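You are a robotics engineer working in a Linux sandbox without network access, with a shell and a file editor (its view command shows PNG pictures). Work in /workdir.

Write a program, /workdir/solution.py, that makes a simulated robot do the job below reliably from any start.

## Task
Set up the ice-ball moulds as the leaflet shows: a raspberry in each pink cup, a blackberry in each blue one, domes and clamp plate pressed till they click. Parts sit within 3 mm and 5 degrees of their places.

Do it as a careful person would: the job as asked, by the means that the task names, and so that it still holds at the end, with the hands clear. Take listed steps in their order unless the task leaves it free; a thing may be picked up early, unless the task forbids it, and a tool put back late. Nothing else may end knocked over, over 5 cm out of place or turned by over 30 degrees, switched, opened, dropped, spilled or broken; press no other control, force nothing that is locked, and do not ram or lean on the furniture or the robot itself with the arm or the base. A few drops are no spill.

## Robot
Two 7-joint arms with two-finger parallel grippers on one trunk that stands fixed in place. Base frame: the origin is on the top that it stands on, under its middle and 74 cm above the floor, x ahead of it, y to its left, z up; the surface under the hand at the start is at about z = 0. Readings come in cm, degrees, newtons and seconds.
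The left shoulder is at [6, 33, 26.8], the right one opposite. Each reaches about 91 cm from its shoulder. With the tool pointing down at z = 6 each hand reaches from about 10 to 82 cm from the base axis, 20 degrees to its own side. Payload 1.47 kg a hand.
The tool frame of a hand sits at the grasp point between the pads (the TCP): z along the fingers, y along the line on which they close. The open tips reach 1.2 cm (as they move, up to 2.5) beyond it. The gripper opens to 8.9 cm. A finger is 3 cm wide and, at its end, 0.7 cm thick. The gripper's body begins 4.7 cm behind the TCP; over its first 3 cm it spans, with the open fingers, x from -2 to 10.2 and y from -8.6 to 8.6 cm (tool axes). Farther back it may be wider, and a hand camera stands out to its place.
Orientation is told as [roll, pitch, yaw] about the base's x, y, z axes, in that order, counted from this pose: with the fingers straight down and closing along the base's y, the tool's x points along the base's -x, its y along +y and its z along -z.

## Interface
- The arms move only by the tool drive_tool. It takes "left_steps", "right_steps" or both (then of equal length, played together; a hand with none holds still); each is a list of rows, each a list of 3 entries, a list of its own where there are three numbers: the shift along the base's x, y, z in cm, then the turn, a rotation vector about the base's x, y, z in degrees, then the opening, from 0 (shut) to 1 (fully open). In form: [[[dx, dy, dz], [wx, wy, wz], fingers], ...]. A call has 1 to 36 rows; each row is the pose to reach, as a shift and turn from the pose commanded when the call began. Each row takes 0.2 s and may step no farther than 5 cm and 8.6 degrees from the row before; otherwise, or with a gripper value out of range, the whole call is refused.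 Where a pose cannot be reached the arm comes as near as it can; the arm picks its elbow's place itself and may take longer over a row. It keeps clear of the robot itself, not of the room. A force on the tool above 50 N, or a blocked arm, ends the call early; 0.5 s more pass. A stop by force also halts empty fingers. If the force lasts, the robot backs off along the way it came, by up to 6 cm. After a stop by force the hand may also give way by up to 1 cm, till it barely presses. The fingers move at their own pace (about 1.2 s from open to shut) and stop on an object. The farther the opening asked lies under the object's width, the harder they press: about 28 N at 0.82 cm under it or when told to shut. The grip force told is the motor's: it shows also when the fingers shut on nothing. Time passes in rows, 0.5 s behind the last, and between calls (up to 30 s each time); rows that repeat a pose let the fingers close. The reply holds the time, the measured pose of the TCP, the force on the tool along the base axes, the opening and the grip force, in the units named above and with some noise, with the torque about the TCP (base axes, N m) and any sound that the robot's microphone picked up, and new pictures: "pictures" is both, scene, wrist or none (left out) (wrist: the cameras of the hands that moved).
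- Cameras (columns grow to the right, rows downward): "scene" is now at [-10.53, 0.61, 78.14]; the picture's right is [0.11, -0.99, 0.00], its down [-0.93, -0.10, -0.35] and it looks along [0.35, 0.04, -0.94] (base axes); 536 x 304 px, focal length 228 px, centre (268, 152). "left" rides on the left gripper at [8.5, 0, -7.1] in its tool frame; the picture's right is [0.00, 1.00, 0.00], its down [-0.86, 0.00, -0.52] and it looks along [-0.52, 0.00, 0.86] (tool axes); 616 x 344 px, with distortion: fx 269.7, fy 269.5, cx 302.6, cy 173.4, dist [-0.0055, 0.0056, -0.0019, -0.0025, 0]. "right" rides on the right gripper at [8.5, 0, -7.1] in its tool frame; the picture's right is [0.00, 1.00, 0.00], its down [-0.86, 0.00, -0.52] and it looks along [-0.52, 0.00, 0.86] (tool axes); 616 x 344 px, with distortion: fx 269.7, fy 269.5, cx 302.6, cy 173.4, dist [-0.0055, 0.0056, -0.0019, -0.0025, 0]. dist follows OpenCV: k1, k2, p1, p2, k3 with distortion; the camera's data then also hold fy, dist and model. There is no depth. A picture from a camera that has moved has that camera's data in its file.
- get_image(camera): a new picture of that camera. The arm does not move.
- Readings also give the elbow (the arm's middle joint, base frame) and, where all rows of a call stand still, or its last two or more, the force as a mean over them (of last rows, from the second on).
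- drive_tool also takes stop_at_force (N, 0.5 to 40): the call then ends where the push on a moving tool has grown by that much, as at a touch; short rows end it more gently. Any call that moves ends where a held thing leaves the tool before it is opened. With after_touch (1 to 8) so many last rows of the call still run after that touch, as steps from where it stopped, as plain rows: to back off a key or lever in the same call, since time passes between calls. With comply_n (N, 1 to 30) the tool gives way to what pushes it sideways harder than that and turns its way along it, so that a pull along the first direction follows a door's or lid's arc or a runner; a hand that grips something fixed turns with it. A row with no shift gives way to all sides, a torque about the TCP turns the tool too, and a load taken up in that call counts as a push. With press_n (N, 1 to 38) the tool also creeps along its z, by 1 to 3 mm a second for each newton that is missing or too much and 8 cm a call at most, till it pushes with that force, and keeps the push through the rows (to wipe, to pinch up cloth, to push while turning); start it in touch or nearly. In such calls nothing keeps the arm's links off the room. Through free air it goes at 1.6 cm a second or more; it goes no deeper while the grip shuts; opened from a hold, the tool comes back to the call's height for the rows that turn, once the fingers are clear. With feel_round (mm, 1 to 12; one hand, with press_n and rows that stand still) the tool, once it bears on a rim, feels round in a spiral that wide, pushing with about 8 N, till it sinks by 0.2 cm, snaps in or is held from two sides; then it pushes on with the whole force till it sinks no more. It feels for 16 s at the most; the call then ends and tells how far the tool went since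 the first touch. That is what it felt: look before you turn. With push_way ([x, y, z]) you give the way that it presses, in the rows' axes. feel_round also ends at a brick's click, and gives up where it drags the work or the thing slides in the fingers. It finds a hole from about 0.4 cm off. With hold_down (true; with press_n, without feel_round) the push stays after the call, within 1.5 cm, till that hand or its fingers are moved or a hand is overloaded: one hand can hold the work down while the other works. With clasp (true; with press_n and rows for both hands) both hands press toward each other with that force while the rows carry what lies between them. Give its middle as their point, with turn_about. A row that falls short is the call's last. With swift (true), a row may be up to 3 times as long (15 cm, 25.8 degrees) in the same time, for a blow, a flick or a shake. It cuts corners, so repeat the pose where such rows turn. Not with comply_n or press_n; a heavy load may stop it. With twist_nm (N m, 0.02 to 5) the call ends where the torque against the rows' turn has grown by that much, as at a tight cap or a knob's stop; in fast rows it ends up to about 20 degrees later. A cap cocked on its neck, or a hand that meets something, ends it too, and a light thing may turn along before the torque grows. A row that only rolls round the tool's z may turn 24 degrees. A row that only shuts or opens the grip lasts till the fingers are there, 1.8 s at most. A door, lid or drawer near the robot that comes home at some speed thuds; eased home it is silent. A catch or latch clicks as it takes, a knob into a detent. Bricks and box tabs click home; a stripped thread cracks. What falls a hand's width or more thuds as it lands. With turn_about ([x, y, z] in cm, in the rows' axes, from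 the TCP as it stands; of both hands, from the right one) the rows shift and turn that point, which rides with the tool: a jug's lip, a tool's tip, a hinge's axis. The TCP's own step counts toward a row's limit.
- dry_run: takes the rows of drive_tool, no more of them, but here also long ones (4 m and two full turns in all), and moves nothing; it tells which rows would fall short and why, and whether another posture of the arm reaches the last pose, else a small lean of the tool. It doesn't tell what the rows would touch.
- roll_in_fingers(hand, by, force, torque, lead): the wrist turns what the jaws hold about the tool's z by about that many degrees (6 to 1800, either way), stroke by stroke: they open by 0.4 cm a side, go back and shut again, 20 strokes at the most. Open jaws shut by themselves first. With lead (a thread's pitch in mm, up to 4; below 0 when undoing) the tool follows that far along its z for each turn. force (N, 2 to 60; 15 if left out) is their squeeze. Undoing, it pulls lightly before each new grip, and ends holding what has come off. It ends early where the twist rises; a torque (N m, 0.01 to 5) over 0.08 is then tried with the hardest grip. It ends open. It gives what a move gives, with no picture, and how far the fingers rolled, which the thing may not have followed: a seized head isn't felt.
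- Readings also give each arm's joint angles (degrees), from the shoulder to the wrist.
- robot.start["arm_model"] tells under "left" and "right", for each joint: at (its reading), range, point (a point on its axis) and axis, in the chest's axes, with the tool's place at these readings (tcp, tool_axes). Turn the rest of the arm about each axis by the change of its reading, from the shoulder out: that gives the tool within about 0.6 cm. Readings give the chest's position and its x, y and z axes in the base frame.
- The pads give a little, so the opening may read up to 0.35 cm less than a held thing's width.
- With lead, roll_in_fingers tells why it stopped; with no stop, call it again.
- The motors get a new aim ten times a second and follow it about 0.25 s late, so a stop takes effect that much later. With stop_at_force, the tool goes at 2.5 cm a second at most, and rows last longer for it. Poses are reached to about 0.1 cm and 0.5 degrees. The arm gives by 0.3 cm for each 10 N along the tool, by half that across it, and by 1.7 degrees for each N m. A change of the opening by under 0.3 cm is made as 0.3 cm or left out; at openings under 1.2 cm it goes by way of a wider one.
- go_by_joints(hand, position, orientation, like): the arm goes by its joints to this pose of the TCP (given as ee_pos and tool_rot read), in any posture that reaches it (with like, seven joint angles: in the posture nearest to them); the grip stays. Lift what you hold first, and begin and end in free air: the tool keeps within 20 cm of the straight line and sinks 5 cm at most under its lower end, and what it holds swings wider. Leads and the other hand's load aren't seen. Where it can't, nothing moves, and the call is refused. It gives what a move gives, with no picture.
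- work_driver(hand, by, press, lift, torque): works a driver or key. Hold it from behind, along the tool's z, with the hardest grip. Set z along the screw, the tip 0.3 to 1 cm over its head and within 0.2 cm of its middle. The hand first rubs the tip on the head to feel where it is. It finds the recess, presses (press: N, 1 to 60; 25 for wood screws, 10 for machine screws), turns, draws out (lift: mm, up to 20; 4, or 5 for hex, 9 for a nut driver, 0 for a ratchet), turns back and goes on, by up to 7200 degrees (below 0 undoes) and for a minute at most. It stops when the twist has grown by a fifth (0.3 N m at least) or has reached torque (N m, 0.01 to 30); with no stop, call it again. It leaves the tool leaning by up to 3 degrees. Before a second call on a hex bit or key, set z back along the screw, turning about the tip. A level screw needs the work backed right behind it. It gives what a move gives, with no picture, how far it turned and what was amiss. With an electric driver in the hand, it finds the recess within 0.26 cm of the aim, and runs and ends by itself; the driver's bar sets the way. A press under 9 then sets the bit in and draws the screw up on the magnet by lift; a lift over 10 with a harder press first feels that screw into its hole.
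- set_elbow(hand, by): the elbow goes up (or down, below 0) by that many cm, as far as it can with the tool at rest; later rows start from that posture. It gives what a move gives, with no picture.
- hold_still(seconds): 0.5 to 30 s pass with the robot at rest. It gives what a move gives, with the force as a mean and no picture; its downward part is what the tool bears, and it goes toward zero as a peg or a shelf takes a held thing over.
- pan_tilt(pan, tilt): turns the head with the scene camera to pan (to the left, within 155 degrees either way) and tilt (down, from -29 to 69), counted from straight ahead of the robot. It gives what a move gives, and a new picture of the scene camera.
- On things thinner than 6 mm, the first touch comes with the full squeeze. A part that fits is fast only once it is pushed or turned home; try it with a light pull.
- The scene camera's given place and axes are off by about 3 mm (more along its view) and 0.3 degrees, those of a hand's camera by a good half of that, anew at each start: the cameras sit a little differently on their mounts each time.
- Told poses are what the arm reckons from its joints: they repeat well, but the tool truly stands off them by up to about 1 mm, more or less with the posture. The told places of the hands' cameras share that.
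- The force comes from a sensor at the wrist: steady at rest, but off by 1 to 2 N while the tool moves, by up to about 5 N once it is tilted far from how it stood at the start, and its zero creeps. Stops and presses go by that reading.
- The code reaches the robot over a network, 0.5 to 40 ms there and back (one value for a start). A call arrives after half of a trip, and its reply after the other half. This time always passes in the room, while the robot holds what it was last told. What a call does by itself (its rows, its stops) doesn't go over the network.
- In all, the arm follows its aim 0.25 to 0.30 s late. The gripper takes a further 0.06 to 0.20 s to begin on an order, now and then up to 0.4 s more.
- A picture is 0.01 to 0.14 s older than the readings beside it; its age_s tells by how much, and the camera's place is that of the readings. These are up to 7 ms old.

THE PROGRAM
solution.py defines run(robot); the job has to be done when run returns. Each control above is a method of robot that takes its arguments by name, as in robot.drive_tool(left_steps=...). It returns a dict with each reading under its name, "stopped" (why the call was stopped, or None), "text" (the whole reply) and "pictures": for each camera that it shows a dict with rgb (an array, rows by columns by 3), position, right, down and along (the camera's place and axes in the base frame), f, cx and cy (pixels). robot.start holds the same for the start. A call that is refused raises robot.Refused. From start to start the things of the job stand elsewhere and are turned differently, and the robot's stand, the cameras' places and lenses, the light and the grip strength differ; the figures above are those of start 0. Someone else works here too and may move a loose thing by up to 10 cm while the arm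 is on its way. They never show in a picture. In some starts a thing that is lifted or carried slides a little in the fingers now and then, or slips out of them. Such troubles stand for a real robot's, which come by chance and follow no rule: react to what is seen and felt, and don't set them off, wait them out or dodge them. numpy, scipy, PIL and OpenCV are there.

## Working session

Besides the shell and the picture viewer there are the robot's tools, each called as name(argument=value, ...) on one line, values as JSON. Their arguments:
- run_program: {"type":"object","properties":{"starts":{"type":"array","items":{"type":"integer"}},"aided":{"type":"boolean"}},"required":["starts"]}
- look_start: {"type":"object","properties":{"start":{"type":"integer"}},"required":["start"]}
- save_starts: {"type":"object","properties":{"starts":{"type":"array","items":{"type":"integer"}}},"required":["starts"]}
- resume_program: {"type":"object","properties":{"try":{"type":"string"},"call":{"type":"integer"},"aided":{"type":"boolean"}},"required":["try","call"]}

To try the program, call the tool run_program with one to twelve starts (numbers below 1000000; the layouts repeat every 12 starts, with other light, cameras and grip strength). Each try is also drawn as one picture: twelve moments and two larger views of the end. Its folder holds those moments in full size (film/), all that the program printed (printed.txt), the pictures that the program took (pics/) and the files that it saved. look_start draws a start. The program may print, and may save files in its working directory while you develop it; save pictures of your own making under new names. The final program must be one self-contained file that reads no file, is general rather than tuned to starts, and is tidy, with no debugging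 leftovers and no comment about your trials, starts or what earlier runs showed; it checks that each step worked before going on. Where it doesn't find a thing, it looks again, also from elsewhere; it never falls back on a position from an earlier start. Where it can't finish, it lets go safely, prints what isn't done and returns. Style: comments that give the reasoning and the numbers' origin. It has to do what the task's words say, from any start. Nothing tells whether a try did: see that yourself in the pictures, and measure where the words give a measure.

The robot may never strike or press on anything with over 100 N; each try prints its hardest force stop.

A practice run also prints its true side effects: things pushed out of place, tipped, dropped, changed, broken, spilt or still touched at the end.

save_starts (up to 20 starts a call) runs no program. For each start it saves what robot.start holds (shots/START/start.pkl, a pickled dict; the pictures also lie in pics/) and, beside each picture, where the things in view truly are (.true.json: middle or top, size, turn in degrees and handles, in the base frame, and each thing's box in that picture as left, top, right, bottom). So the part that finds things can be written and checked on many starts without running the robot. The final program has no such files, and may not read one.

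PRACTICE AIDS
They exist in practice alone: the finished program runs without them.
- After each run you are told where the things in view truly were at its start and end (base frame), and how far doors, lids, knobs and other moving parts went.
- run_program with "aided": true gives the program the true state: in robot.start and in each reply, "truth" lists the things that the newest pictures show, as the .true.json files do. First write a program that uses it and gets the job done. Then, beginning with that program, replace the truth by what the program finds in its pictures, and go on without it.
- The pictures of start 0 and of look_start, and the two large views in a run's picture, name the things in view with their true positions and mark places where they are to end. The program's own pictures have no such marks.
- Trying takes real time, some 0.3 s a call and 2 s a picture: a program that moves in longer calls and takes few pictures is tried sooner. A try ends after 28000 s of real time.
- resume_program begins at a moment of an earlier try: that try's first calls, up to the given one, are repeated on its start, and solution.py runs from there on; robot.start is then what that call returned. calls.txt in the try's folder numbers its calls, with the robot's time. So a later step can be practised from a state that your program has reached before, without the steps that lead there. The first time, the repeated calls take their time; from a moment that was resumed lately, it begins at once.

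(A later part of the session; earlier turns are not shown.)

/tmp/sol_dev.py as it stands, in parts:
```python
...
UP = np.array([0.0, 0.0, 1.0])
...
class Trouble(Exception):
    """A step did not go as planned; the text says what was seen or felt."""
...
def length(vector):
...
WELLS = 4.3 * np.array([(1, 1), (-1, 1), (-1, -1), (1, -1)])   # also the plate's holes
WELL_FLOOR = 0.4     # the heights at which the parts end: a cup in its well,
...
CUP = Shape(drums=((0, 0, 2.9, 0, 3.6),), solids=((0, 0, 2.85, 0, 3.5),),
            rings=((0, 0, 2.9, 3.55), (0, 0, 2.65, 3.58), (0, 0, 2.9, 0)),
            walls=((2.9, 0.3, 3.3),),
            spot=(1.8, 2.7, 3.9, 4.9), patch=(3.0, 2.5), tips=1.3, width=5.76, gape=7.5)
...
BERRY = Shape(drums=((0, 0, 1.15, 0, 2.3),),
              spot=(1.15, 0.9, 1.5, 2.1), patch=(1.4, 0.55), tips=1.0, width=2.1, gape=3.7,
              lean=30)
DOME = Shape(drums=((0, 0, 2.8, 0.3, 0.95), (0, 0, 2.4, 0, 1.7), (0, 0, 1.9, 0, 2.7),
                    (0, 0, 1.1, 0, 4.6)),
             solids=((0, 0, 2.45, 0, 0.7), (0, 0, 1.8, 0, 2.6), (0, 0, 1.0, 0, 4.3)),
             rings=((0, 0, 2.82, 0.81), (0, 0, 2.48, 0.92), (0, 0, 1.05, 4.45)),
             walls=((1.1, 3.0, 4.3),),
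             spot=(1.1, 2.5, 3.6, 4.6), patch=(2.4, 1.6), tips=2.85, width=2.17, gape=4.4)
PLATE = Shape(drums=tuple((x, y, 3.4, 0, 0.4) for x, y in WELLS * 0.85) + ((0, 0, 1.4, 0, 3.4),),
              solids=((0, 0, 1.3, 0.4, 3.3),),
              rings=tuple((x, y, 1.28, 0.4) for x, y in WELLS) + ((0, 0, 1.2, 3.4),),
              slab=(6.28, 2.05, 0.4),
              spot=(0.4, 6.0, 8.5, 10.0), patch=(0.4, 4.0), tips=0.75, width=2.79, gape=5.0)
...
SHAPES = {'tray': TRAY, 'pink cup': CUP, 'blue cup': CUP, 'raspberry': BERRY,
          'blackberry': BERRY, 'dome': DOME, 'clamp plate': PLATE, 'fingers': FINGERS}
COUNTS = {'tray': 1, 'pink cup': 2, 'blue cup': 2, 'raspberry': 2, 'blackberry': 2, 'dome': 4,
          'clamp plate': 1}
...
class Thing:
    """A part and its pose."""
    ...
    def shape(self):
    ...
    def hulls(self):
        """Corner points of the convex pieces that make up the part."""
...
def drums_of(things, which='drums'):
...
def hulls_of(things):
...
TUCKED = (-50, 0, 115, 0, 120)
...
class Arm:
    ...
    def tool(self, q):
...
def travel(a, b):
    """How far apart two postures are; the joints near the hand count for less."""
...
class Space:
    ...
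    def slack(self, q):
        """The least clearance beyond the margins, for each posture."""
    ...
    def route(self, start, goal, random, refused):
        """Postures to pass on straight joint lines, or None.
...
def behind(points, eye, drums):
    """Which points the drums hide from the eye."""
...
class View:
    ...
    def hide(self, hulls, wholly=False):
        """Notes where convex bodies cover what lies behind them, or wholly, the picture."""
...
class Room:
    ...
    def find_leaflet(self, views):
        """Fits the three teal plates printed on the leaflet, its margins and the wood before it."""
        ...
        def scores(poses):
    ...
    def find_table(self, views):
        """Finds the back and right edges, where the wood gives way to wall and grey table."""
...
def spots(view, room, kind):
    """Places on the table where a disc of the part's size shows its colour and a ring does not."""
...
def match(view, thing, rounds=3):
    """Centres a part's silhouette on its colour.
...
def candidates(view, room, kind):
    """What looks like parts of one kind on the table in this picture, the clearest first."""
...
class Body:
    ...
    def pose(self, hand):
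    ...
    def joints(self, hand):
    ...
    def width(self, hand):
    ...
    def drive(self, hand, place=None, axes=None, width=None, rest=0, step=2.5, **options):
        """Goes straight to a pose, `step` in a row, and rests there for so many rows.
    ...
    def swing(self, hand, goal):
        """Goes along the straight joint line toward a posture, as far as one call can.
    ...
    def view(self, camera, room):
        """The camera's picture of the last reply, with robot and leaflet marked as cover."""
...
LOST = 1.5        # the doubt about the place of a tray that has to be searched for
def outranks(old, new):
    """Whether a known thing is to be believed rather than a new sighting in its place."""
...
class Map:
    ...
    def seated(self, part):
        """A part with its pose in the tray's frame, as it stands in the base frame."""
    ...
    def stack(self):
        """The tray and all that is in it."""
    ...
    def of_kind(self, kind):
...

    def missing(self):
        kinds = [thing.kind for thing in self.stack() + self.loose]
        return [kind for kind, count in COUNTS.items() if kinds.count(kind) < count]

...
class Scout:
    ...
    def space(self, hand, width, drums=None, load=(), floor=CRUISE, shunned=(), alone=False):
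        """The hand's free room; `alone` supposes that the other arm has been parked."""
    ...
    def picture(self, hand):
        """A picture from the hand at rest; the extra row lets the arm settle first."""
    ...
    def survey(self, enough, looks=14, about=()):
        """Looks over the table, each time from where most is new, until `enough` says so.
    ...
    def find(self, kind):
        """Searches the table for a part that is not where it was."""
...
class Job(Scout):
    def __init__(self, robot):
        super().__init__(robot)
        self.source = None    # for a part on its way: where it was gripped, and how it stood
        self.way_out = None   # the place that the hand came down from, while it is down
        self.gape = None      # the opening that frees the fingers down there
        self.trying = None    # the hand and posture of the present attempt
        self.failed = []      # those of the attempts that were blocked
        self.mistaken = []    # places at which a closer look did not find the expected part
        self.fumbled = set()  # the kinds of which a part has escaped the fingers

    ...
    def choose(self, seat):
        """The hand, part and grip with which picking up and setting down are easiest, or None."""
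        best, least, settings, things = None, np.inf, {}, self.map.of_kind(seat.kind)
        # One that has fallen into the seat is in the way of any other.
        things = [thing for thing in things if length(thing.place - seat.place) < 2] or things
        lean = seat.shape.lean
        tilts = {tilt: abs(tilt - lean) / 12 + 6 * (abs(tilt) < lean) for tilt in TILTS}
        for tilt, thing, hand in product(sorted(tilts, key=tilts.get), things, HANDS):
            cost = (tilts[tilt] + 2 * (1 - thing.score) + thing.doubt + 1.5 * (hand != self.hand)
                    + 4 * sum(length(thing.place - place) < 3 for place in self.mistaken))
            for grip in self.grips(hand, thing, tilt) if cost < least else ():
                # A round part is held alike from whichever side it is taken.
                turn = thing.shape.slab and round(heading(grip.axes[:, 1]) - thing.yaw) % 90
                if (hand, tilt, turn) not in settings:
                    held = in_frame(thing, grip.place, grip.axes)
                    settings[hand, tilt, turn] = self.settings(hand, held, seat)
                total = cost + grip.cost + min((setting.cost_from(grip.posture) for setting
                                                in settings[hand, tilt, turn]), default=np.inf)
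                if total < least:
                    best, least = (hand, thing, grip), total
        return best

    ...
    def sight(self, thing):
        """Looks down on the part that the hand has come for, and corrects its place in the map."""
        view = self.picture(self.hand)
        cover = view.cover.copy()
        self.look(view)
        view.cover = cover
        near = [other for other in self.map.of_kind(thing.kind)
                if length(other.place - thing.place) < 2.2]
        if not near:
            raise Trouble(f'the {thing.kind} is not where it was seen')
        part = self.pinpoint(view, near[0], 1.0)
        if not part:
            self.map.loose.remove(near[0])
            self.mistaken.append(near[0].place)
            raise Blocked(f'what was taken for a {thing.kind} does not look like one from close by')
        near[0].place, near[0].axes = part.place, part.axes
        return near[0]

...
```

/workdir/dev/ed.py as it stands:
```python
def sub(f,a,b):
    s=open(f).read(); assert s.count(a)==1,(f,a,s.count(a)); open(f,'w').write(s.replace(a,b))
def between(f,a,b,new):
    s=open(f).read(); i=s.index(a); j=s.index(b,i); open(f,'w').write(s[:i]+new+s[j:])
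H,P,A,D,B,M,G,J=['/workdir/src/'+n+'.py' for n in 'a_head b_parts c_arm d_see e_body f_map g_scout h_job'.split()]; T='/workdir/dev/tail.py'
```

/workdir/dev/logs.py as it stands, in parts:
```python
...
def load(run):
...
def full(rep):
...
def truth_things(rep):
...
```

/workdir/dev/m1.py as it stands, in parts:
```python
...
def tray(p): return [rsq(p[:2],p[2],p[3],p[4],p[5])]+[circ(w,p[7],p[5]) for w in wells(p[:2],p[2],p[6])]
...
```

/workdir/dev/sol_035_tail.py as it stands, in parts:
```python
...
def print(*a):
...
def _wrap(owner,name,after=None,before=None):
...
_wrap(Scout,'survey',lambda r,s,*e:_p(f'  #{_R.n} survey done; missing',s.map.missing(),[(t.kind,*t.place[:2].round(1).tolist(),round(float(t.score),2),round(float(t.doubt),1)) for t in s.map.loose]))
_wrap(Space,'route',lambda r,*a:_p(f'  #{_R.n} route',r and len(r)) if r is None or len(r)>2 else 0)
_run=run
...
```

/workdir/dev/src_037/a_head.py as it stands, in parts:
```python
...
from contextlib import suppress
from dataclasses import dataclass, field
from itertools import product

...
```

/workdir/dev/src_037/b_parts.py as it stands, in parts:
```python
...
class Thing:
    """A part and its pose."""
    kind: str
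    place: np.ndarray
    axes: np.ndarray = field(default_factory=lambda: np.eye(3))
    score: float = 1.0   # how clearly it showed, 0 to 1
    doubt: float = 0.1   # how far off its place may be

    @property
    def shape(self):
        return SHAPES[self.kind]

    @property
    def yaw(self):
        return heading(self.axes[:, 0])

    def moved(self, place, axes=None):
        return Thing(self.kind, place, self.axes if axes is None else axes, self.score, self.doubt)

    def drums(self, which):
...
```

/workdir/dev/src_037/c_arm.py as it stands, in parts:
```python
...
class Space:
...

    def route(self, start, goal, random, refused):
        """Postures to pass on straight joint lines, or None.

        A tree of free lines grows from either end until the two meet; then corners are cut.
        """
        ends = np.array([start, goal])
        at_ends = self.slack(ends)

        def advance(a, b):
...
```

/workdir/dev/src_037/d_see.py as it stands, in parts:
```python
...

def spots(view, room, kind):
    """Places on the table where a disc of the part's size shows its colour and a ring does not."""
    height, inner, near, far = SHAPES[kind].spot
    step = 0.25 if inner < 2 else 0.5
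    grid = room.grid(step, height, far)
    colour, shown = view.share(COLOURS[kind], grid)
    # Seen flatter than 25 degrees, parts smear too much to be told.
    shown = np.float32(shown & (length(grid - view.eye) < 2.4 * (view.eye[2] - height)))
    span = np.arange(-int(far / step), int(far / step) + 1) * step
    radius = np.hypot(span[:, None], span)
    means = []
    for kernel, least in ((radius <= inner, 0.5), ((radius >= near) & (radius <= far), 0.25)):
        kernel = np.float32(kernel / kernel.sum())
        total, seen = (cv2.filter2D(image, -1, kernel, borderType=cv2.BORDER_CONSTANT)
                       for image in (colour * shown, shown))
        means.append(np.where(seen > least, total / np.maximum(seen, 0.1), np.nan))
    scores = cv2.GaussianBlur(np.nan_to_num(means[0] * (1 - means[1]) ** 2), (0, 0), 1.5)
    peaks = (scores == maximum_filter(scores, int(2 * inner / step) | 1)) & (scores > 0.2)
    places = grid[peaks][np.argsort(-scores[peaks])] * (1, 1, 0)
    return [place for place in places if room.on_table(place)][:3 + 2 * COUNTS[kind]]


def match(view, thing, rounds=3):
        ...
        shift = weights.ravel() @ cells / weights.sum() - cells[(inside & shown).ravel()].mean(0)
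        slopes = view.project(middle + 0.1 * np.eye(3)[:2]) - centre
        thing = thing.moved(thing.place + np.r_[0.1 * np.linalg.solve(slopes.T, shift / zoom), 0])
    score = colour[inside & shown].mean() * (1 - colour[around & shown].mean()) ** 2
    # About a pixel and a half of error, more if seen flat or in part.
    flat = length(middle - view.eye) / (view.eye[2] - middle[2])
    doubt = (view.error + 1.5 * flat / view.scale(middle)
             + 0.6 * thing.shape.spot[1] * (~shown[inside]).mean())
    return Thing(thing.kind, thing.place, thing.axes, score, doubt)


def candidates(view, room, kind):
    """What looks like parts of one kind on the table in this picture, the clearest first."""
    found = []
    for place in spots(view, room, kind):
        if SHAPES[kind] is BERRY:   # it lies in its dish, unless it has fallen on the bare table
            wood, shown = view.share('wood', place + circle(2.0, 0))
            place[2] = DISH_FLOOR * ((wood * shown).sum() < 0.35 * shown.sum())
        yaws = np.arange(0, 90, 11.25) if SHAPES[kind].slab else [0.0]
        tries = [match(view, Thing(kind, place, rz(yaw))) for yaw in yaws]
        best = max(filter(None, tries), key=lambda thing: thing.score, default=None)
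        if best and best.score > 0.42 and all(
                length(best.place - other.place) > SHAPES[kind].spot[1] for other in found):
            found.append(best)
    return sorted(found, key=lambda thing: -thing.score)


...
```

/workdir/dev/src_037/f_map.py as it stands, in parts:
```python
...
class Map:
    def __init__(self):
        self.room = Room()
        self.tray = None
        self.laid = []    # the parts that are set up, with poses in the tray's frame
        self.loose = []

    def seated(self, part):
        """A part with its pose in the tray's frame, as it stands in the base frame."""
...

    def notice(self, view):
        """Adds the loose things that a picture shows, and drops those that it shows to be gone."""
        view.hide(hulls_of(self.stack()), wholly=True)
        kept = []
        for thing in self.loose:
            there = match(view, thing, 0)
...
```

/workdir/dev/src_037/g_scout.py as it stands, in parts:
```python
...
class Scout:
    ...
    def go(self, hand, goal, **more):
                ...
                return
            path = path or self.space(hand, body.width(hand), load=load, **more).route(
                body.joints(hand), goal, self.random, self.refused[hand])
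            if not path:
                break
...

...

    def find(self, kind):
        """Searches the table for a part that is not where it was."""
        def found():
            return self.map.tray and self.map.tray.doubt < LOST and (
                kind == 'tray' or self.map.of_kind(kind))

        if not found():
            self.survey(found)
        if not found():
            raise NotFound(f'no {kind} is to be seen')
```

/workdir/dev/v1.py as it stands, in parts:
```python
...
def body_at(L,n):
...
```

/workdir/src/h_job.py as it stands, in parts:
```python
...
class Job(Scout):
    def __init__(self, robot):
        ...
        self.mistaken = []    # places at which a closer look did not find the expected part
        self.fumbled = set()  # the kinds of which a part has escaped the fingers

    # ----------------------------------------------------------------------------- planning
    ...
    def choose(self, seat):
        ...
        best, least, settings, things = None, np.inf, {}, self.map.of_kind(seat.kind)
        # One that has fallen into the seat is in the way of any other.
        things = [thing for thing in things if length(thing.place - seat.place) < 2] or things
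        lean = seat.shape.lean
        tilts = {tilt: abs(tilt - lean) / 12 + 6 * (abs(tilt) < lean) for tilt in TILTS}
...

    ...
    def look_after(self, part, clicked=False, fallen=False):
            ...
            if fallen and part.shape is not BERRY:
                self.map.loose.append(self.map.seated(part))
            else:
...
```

```bash
cd /workdir && python3 - <<'E'
exec(open('/workdir/dev/ed.py').read())
s=open(A).read(); i=s.index("    def route(self, start, goal, random, refused):")
s=s[:i].rstrip()+'''


class Route:
    """The search for free, straight joint lines that lead from one posture to another."""

    def __init__(self, space, start, goal, random, refused):
        self.space, self.random, self.refused = space, random, refused
        self.ends = np.array([start, goal])
        self.at_ends = space.slack(self.ends)

    def advance(self, a, b, spare=0.7):
        """How far the line from a to b is free, as a share of it."""
        if any(travel(a, p) + travel(b, q) < 12 or travel(a, q) + travel(b, p) < 12
               for p, q in self.refused):
            return 0
        line = np.linspace(a, b, int(travel(a, b) / 1.5) + 3)
        # Some room to `spare` beyond the margins is asked for, except close to a tight end.
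        asked = (self.at_ends - 0.15 + 0.04 * travel(line[:, None], self.ends)).min(-1)
        free = self.space.slack(line) >= np.minimum(asked, spare)
        return 1 if free.all() else 0.7 * free.argmin() / len(line)

    def within_range(self, posture):
        return np.clip(posture, self.space.arm.low + 8, self.space.arm.high - 8)

    def grow(self, tree, aim):
        """Adds a branch that goes toward the aim while it can; returns whether it got there."""
        branch = min(tree, key=lambda branch: travel(branch[-1], aim))
        share = self.advance(branch[-1], aim)
        if share == 1 or share * travel(branch[-1], aim) > 5:
            tree.append(branch + [branch[-1] + share * (aim - branch[-1])])
        return share == 1

    def search(self):
        """Grows a tree of free lines from either end until the two meet, then cuts corners."""
        (start, goal), random = self.ends, self.random
        if self.advance(start, goal) == 1:
            return [start, goal]
        trees = [[start]], [[goal]]
        for count in range(500):
            # Aims lie ever wider about the direct line, with the upper arm drawn back, which
            # lifts the hand; the wrist makes up for that, so that a load stays about level.
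            # Some are tucked in: so the arm can swing past anything.
            spread = min(3 + count / 4, 45)
            line = start + np.clip(random.uniform(-0.3, 1.3), 0, 1) * (goal - start)
            aim = line + random.normal(0, spread, 7) * (1, 1, 0.3, 1, 0.2, 0.2, 1)
            aim[1] = max(aim[1] - random.uniform(0, 2 * spread), TUCKED[0])
            aim[5] -= (aim - line)[[1, 3]].sum() * np.cos(np.radians(aim[4]))
            if count > 40 and random.random() < 0.3:
                aim[1:6] = TUCKED
            one, other = trees[::1 if count % 2 else -1]
            size = len(one)
            self.grow(one, self.within_range(aim))
            if len(one) > size and self.grow(other, one[-1][-1]):
                ahead, path = trees[0][-1] + trees[1][-1][-2::-1], [start]
                while len(ahead) > 1:
                    ahead = ahead[next(k for k in range(len(ahead) - 1, 0, -1)
                                       if k == 1 or self.advance(ahead[0], ahead[k]) == 1):]
                    path.append(ahead[0])
                return path
        return None

    def peril(self, path):
        """The length of the tool's way, weighed by how high and how tilted a load is on it."""
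        path = np.array(path)
        places, axes = self.space.arm.tool(np.linspace(path[:-1], path[1:], 8, axis=1))
        tilts = np.degrees(np.arccos(np.minimum(axes[..., 2, :] @ axes[0, 0, 2], 1)))
        return (length(np.diff(places, axis=1)) * (places[..., 2] + tilts / 4)[:, 1:]).sum()

    def lowered(self, path):
        """Bends a path by trial and error, so that a load that slips does not fall far."""
        if self.peril(path) < 1.5 * self.peril(self.ends[[0, 0]]) + 1200:
            return path
        if len(path) == 2:
            path = [path[0], self.ends.mean(0), path[1]]
        least = self.peril(path)
        for _ in range(1500):
            k = self.random.integers(1, len(path) - 1)
            pull = self.random.uniform(0, 0.3) * ((path[k - 1] + path[k + 1]) / 2 - path[k])
            trial = self.within_range(path[k] + pull + self.random.normal(0, 5, 7))
            peril = self.peril(path[:k] + [trial] + path[k + 1:])
            if peril < least - 5 and all(self.advance(path[k + side], trial, 1.5) == 1
                                         for side in (-1, 1)):
                path[k], least = trial, peril
        return path

    def postures(self):
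        """The postures to pass after the start, or None."""
        path = self.search()
        return path and (self.lowered(path) if self.space.loaded.any() else path)[1:]


'''
open(A,'w').write(s)
sub(A,"        if self.peril(path) < 1.5 * self.peril(self.ends[[0, 0]]) + 1200:\n","        if self.peril(path) < 1200:\n")
sub(G,'''            path = path or self.space(hand, body.width(hand), load=load, **more).route(
                body.joints(hand), goal, self.random, self.refused[hand])
''','''            path = path or Route(self.space(hand, body.width(hand), load=load, **more),
                                 body.joints(hand), goal, self.random,
                                 self.refused[hand]).postures()
''')
sub(T,"_wrap(Space,'route',","_wrap(Route,'postures',")
E
export OMP_NUM_THREADS=1 OPENBLAS_NUM_THREADS=1; time python3 dev/p2.py 12
```

```text
154 segs top len direct len*z tilt T cpu
mean [ 1.6 11.5 35.1 29.7  3.8  6.4  2.9  0.6]
p90  [ 3.  14.3 55.3 43.8  6.5 18.8  5.1  2.8]
max  [  5.   42.2 114.1  56.4  28.9  61.3   8.2   9.7]
9 blue cup right 4 [ 42. 114.  48.  29.  17.   7.   4.]
10 raspberry right 2 [21. 57. 39.  9. 22.  5. 10.]
9 blue cup right 4 [12. 70. 47.  8. 21.  8.  6.]
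11 blackberry left 2 [18. 57. 30.  8. 41.  5.  8.]
0 blackberry left 2 [13. 69. 47.  8. 13.  4.  5.]
11 clamp plate left 2 [16. 62. 54.  8. 12.  3.  0.]
0 raspberry right 2 [19. 55. 34.  8. 17.  5.  0.]
4 blackberry left 2 [13. 67. 37.  8. 16.  4.  5.]
5 pink cup left 3 [21. 47. 33.  7.  7.  4.  0.]
10 blackberry right 2 [11. 71. 41.  7. 18.  4.  5.]
real	2m35.286s
user	5m3.757s
sys	0m1.958s
```

```bash
cd /workdir && sed -i 's/for _ in range(1500):/for _ in range(700):/' src/c_arm.py && export OMP_NUM_THREADS=1 OPENBLAS_NUM_THREADS=1; time python3 dev/p2.py 24 | head -9
```

```text
308 segs top len direct len*z tilt T cpu
mean [ 1.6 11.8 35.6 29.7  4.   6.6  2.9  0.3]
p90  [ 3.  15.6 55.4 43.8  6.5 19.4  5.1  1.5]
max  [  5.   42.5 114.1  56.4  29.2  62.1   8.6   4. ]
23 blackberry left 3 [ 42. 104.  30.  29.  34.   6.   4.]
9 blue cup right 4 [ 42. 114.  48.  29.  17.   7.   2.]
21 blue cup right 3 [28. 75. 48. 15. 35.  5.  2.]
2 blackberry right 4 [31. 64. 39. 13.  5.  6.  1.]
21 blue cup right 4 [22. 82. 47. 13. 21.  8.  4.]
real	4m29.330s
user	8m1.362s
sys	0m3.522s
```

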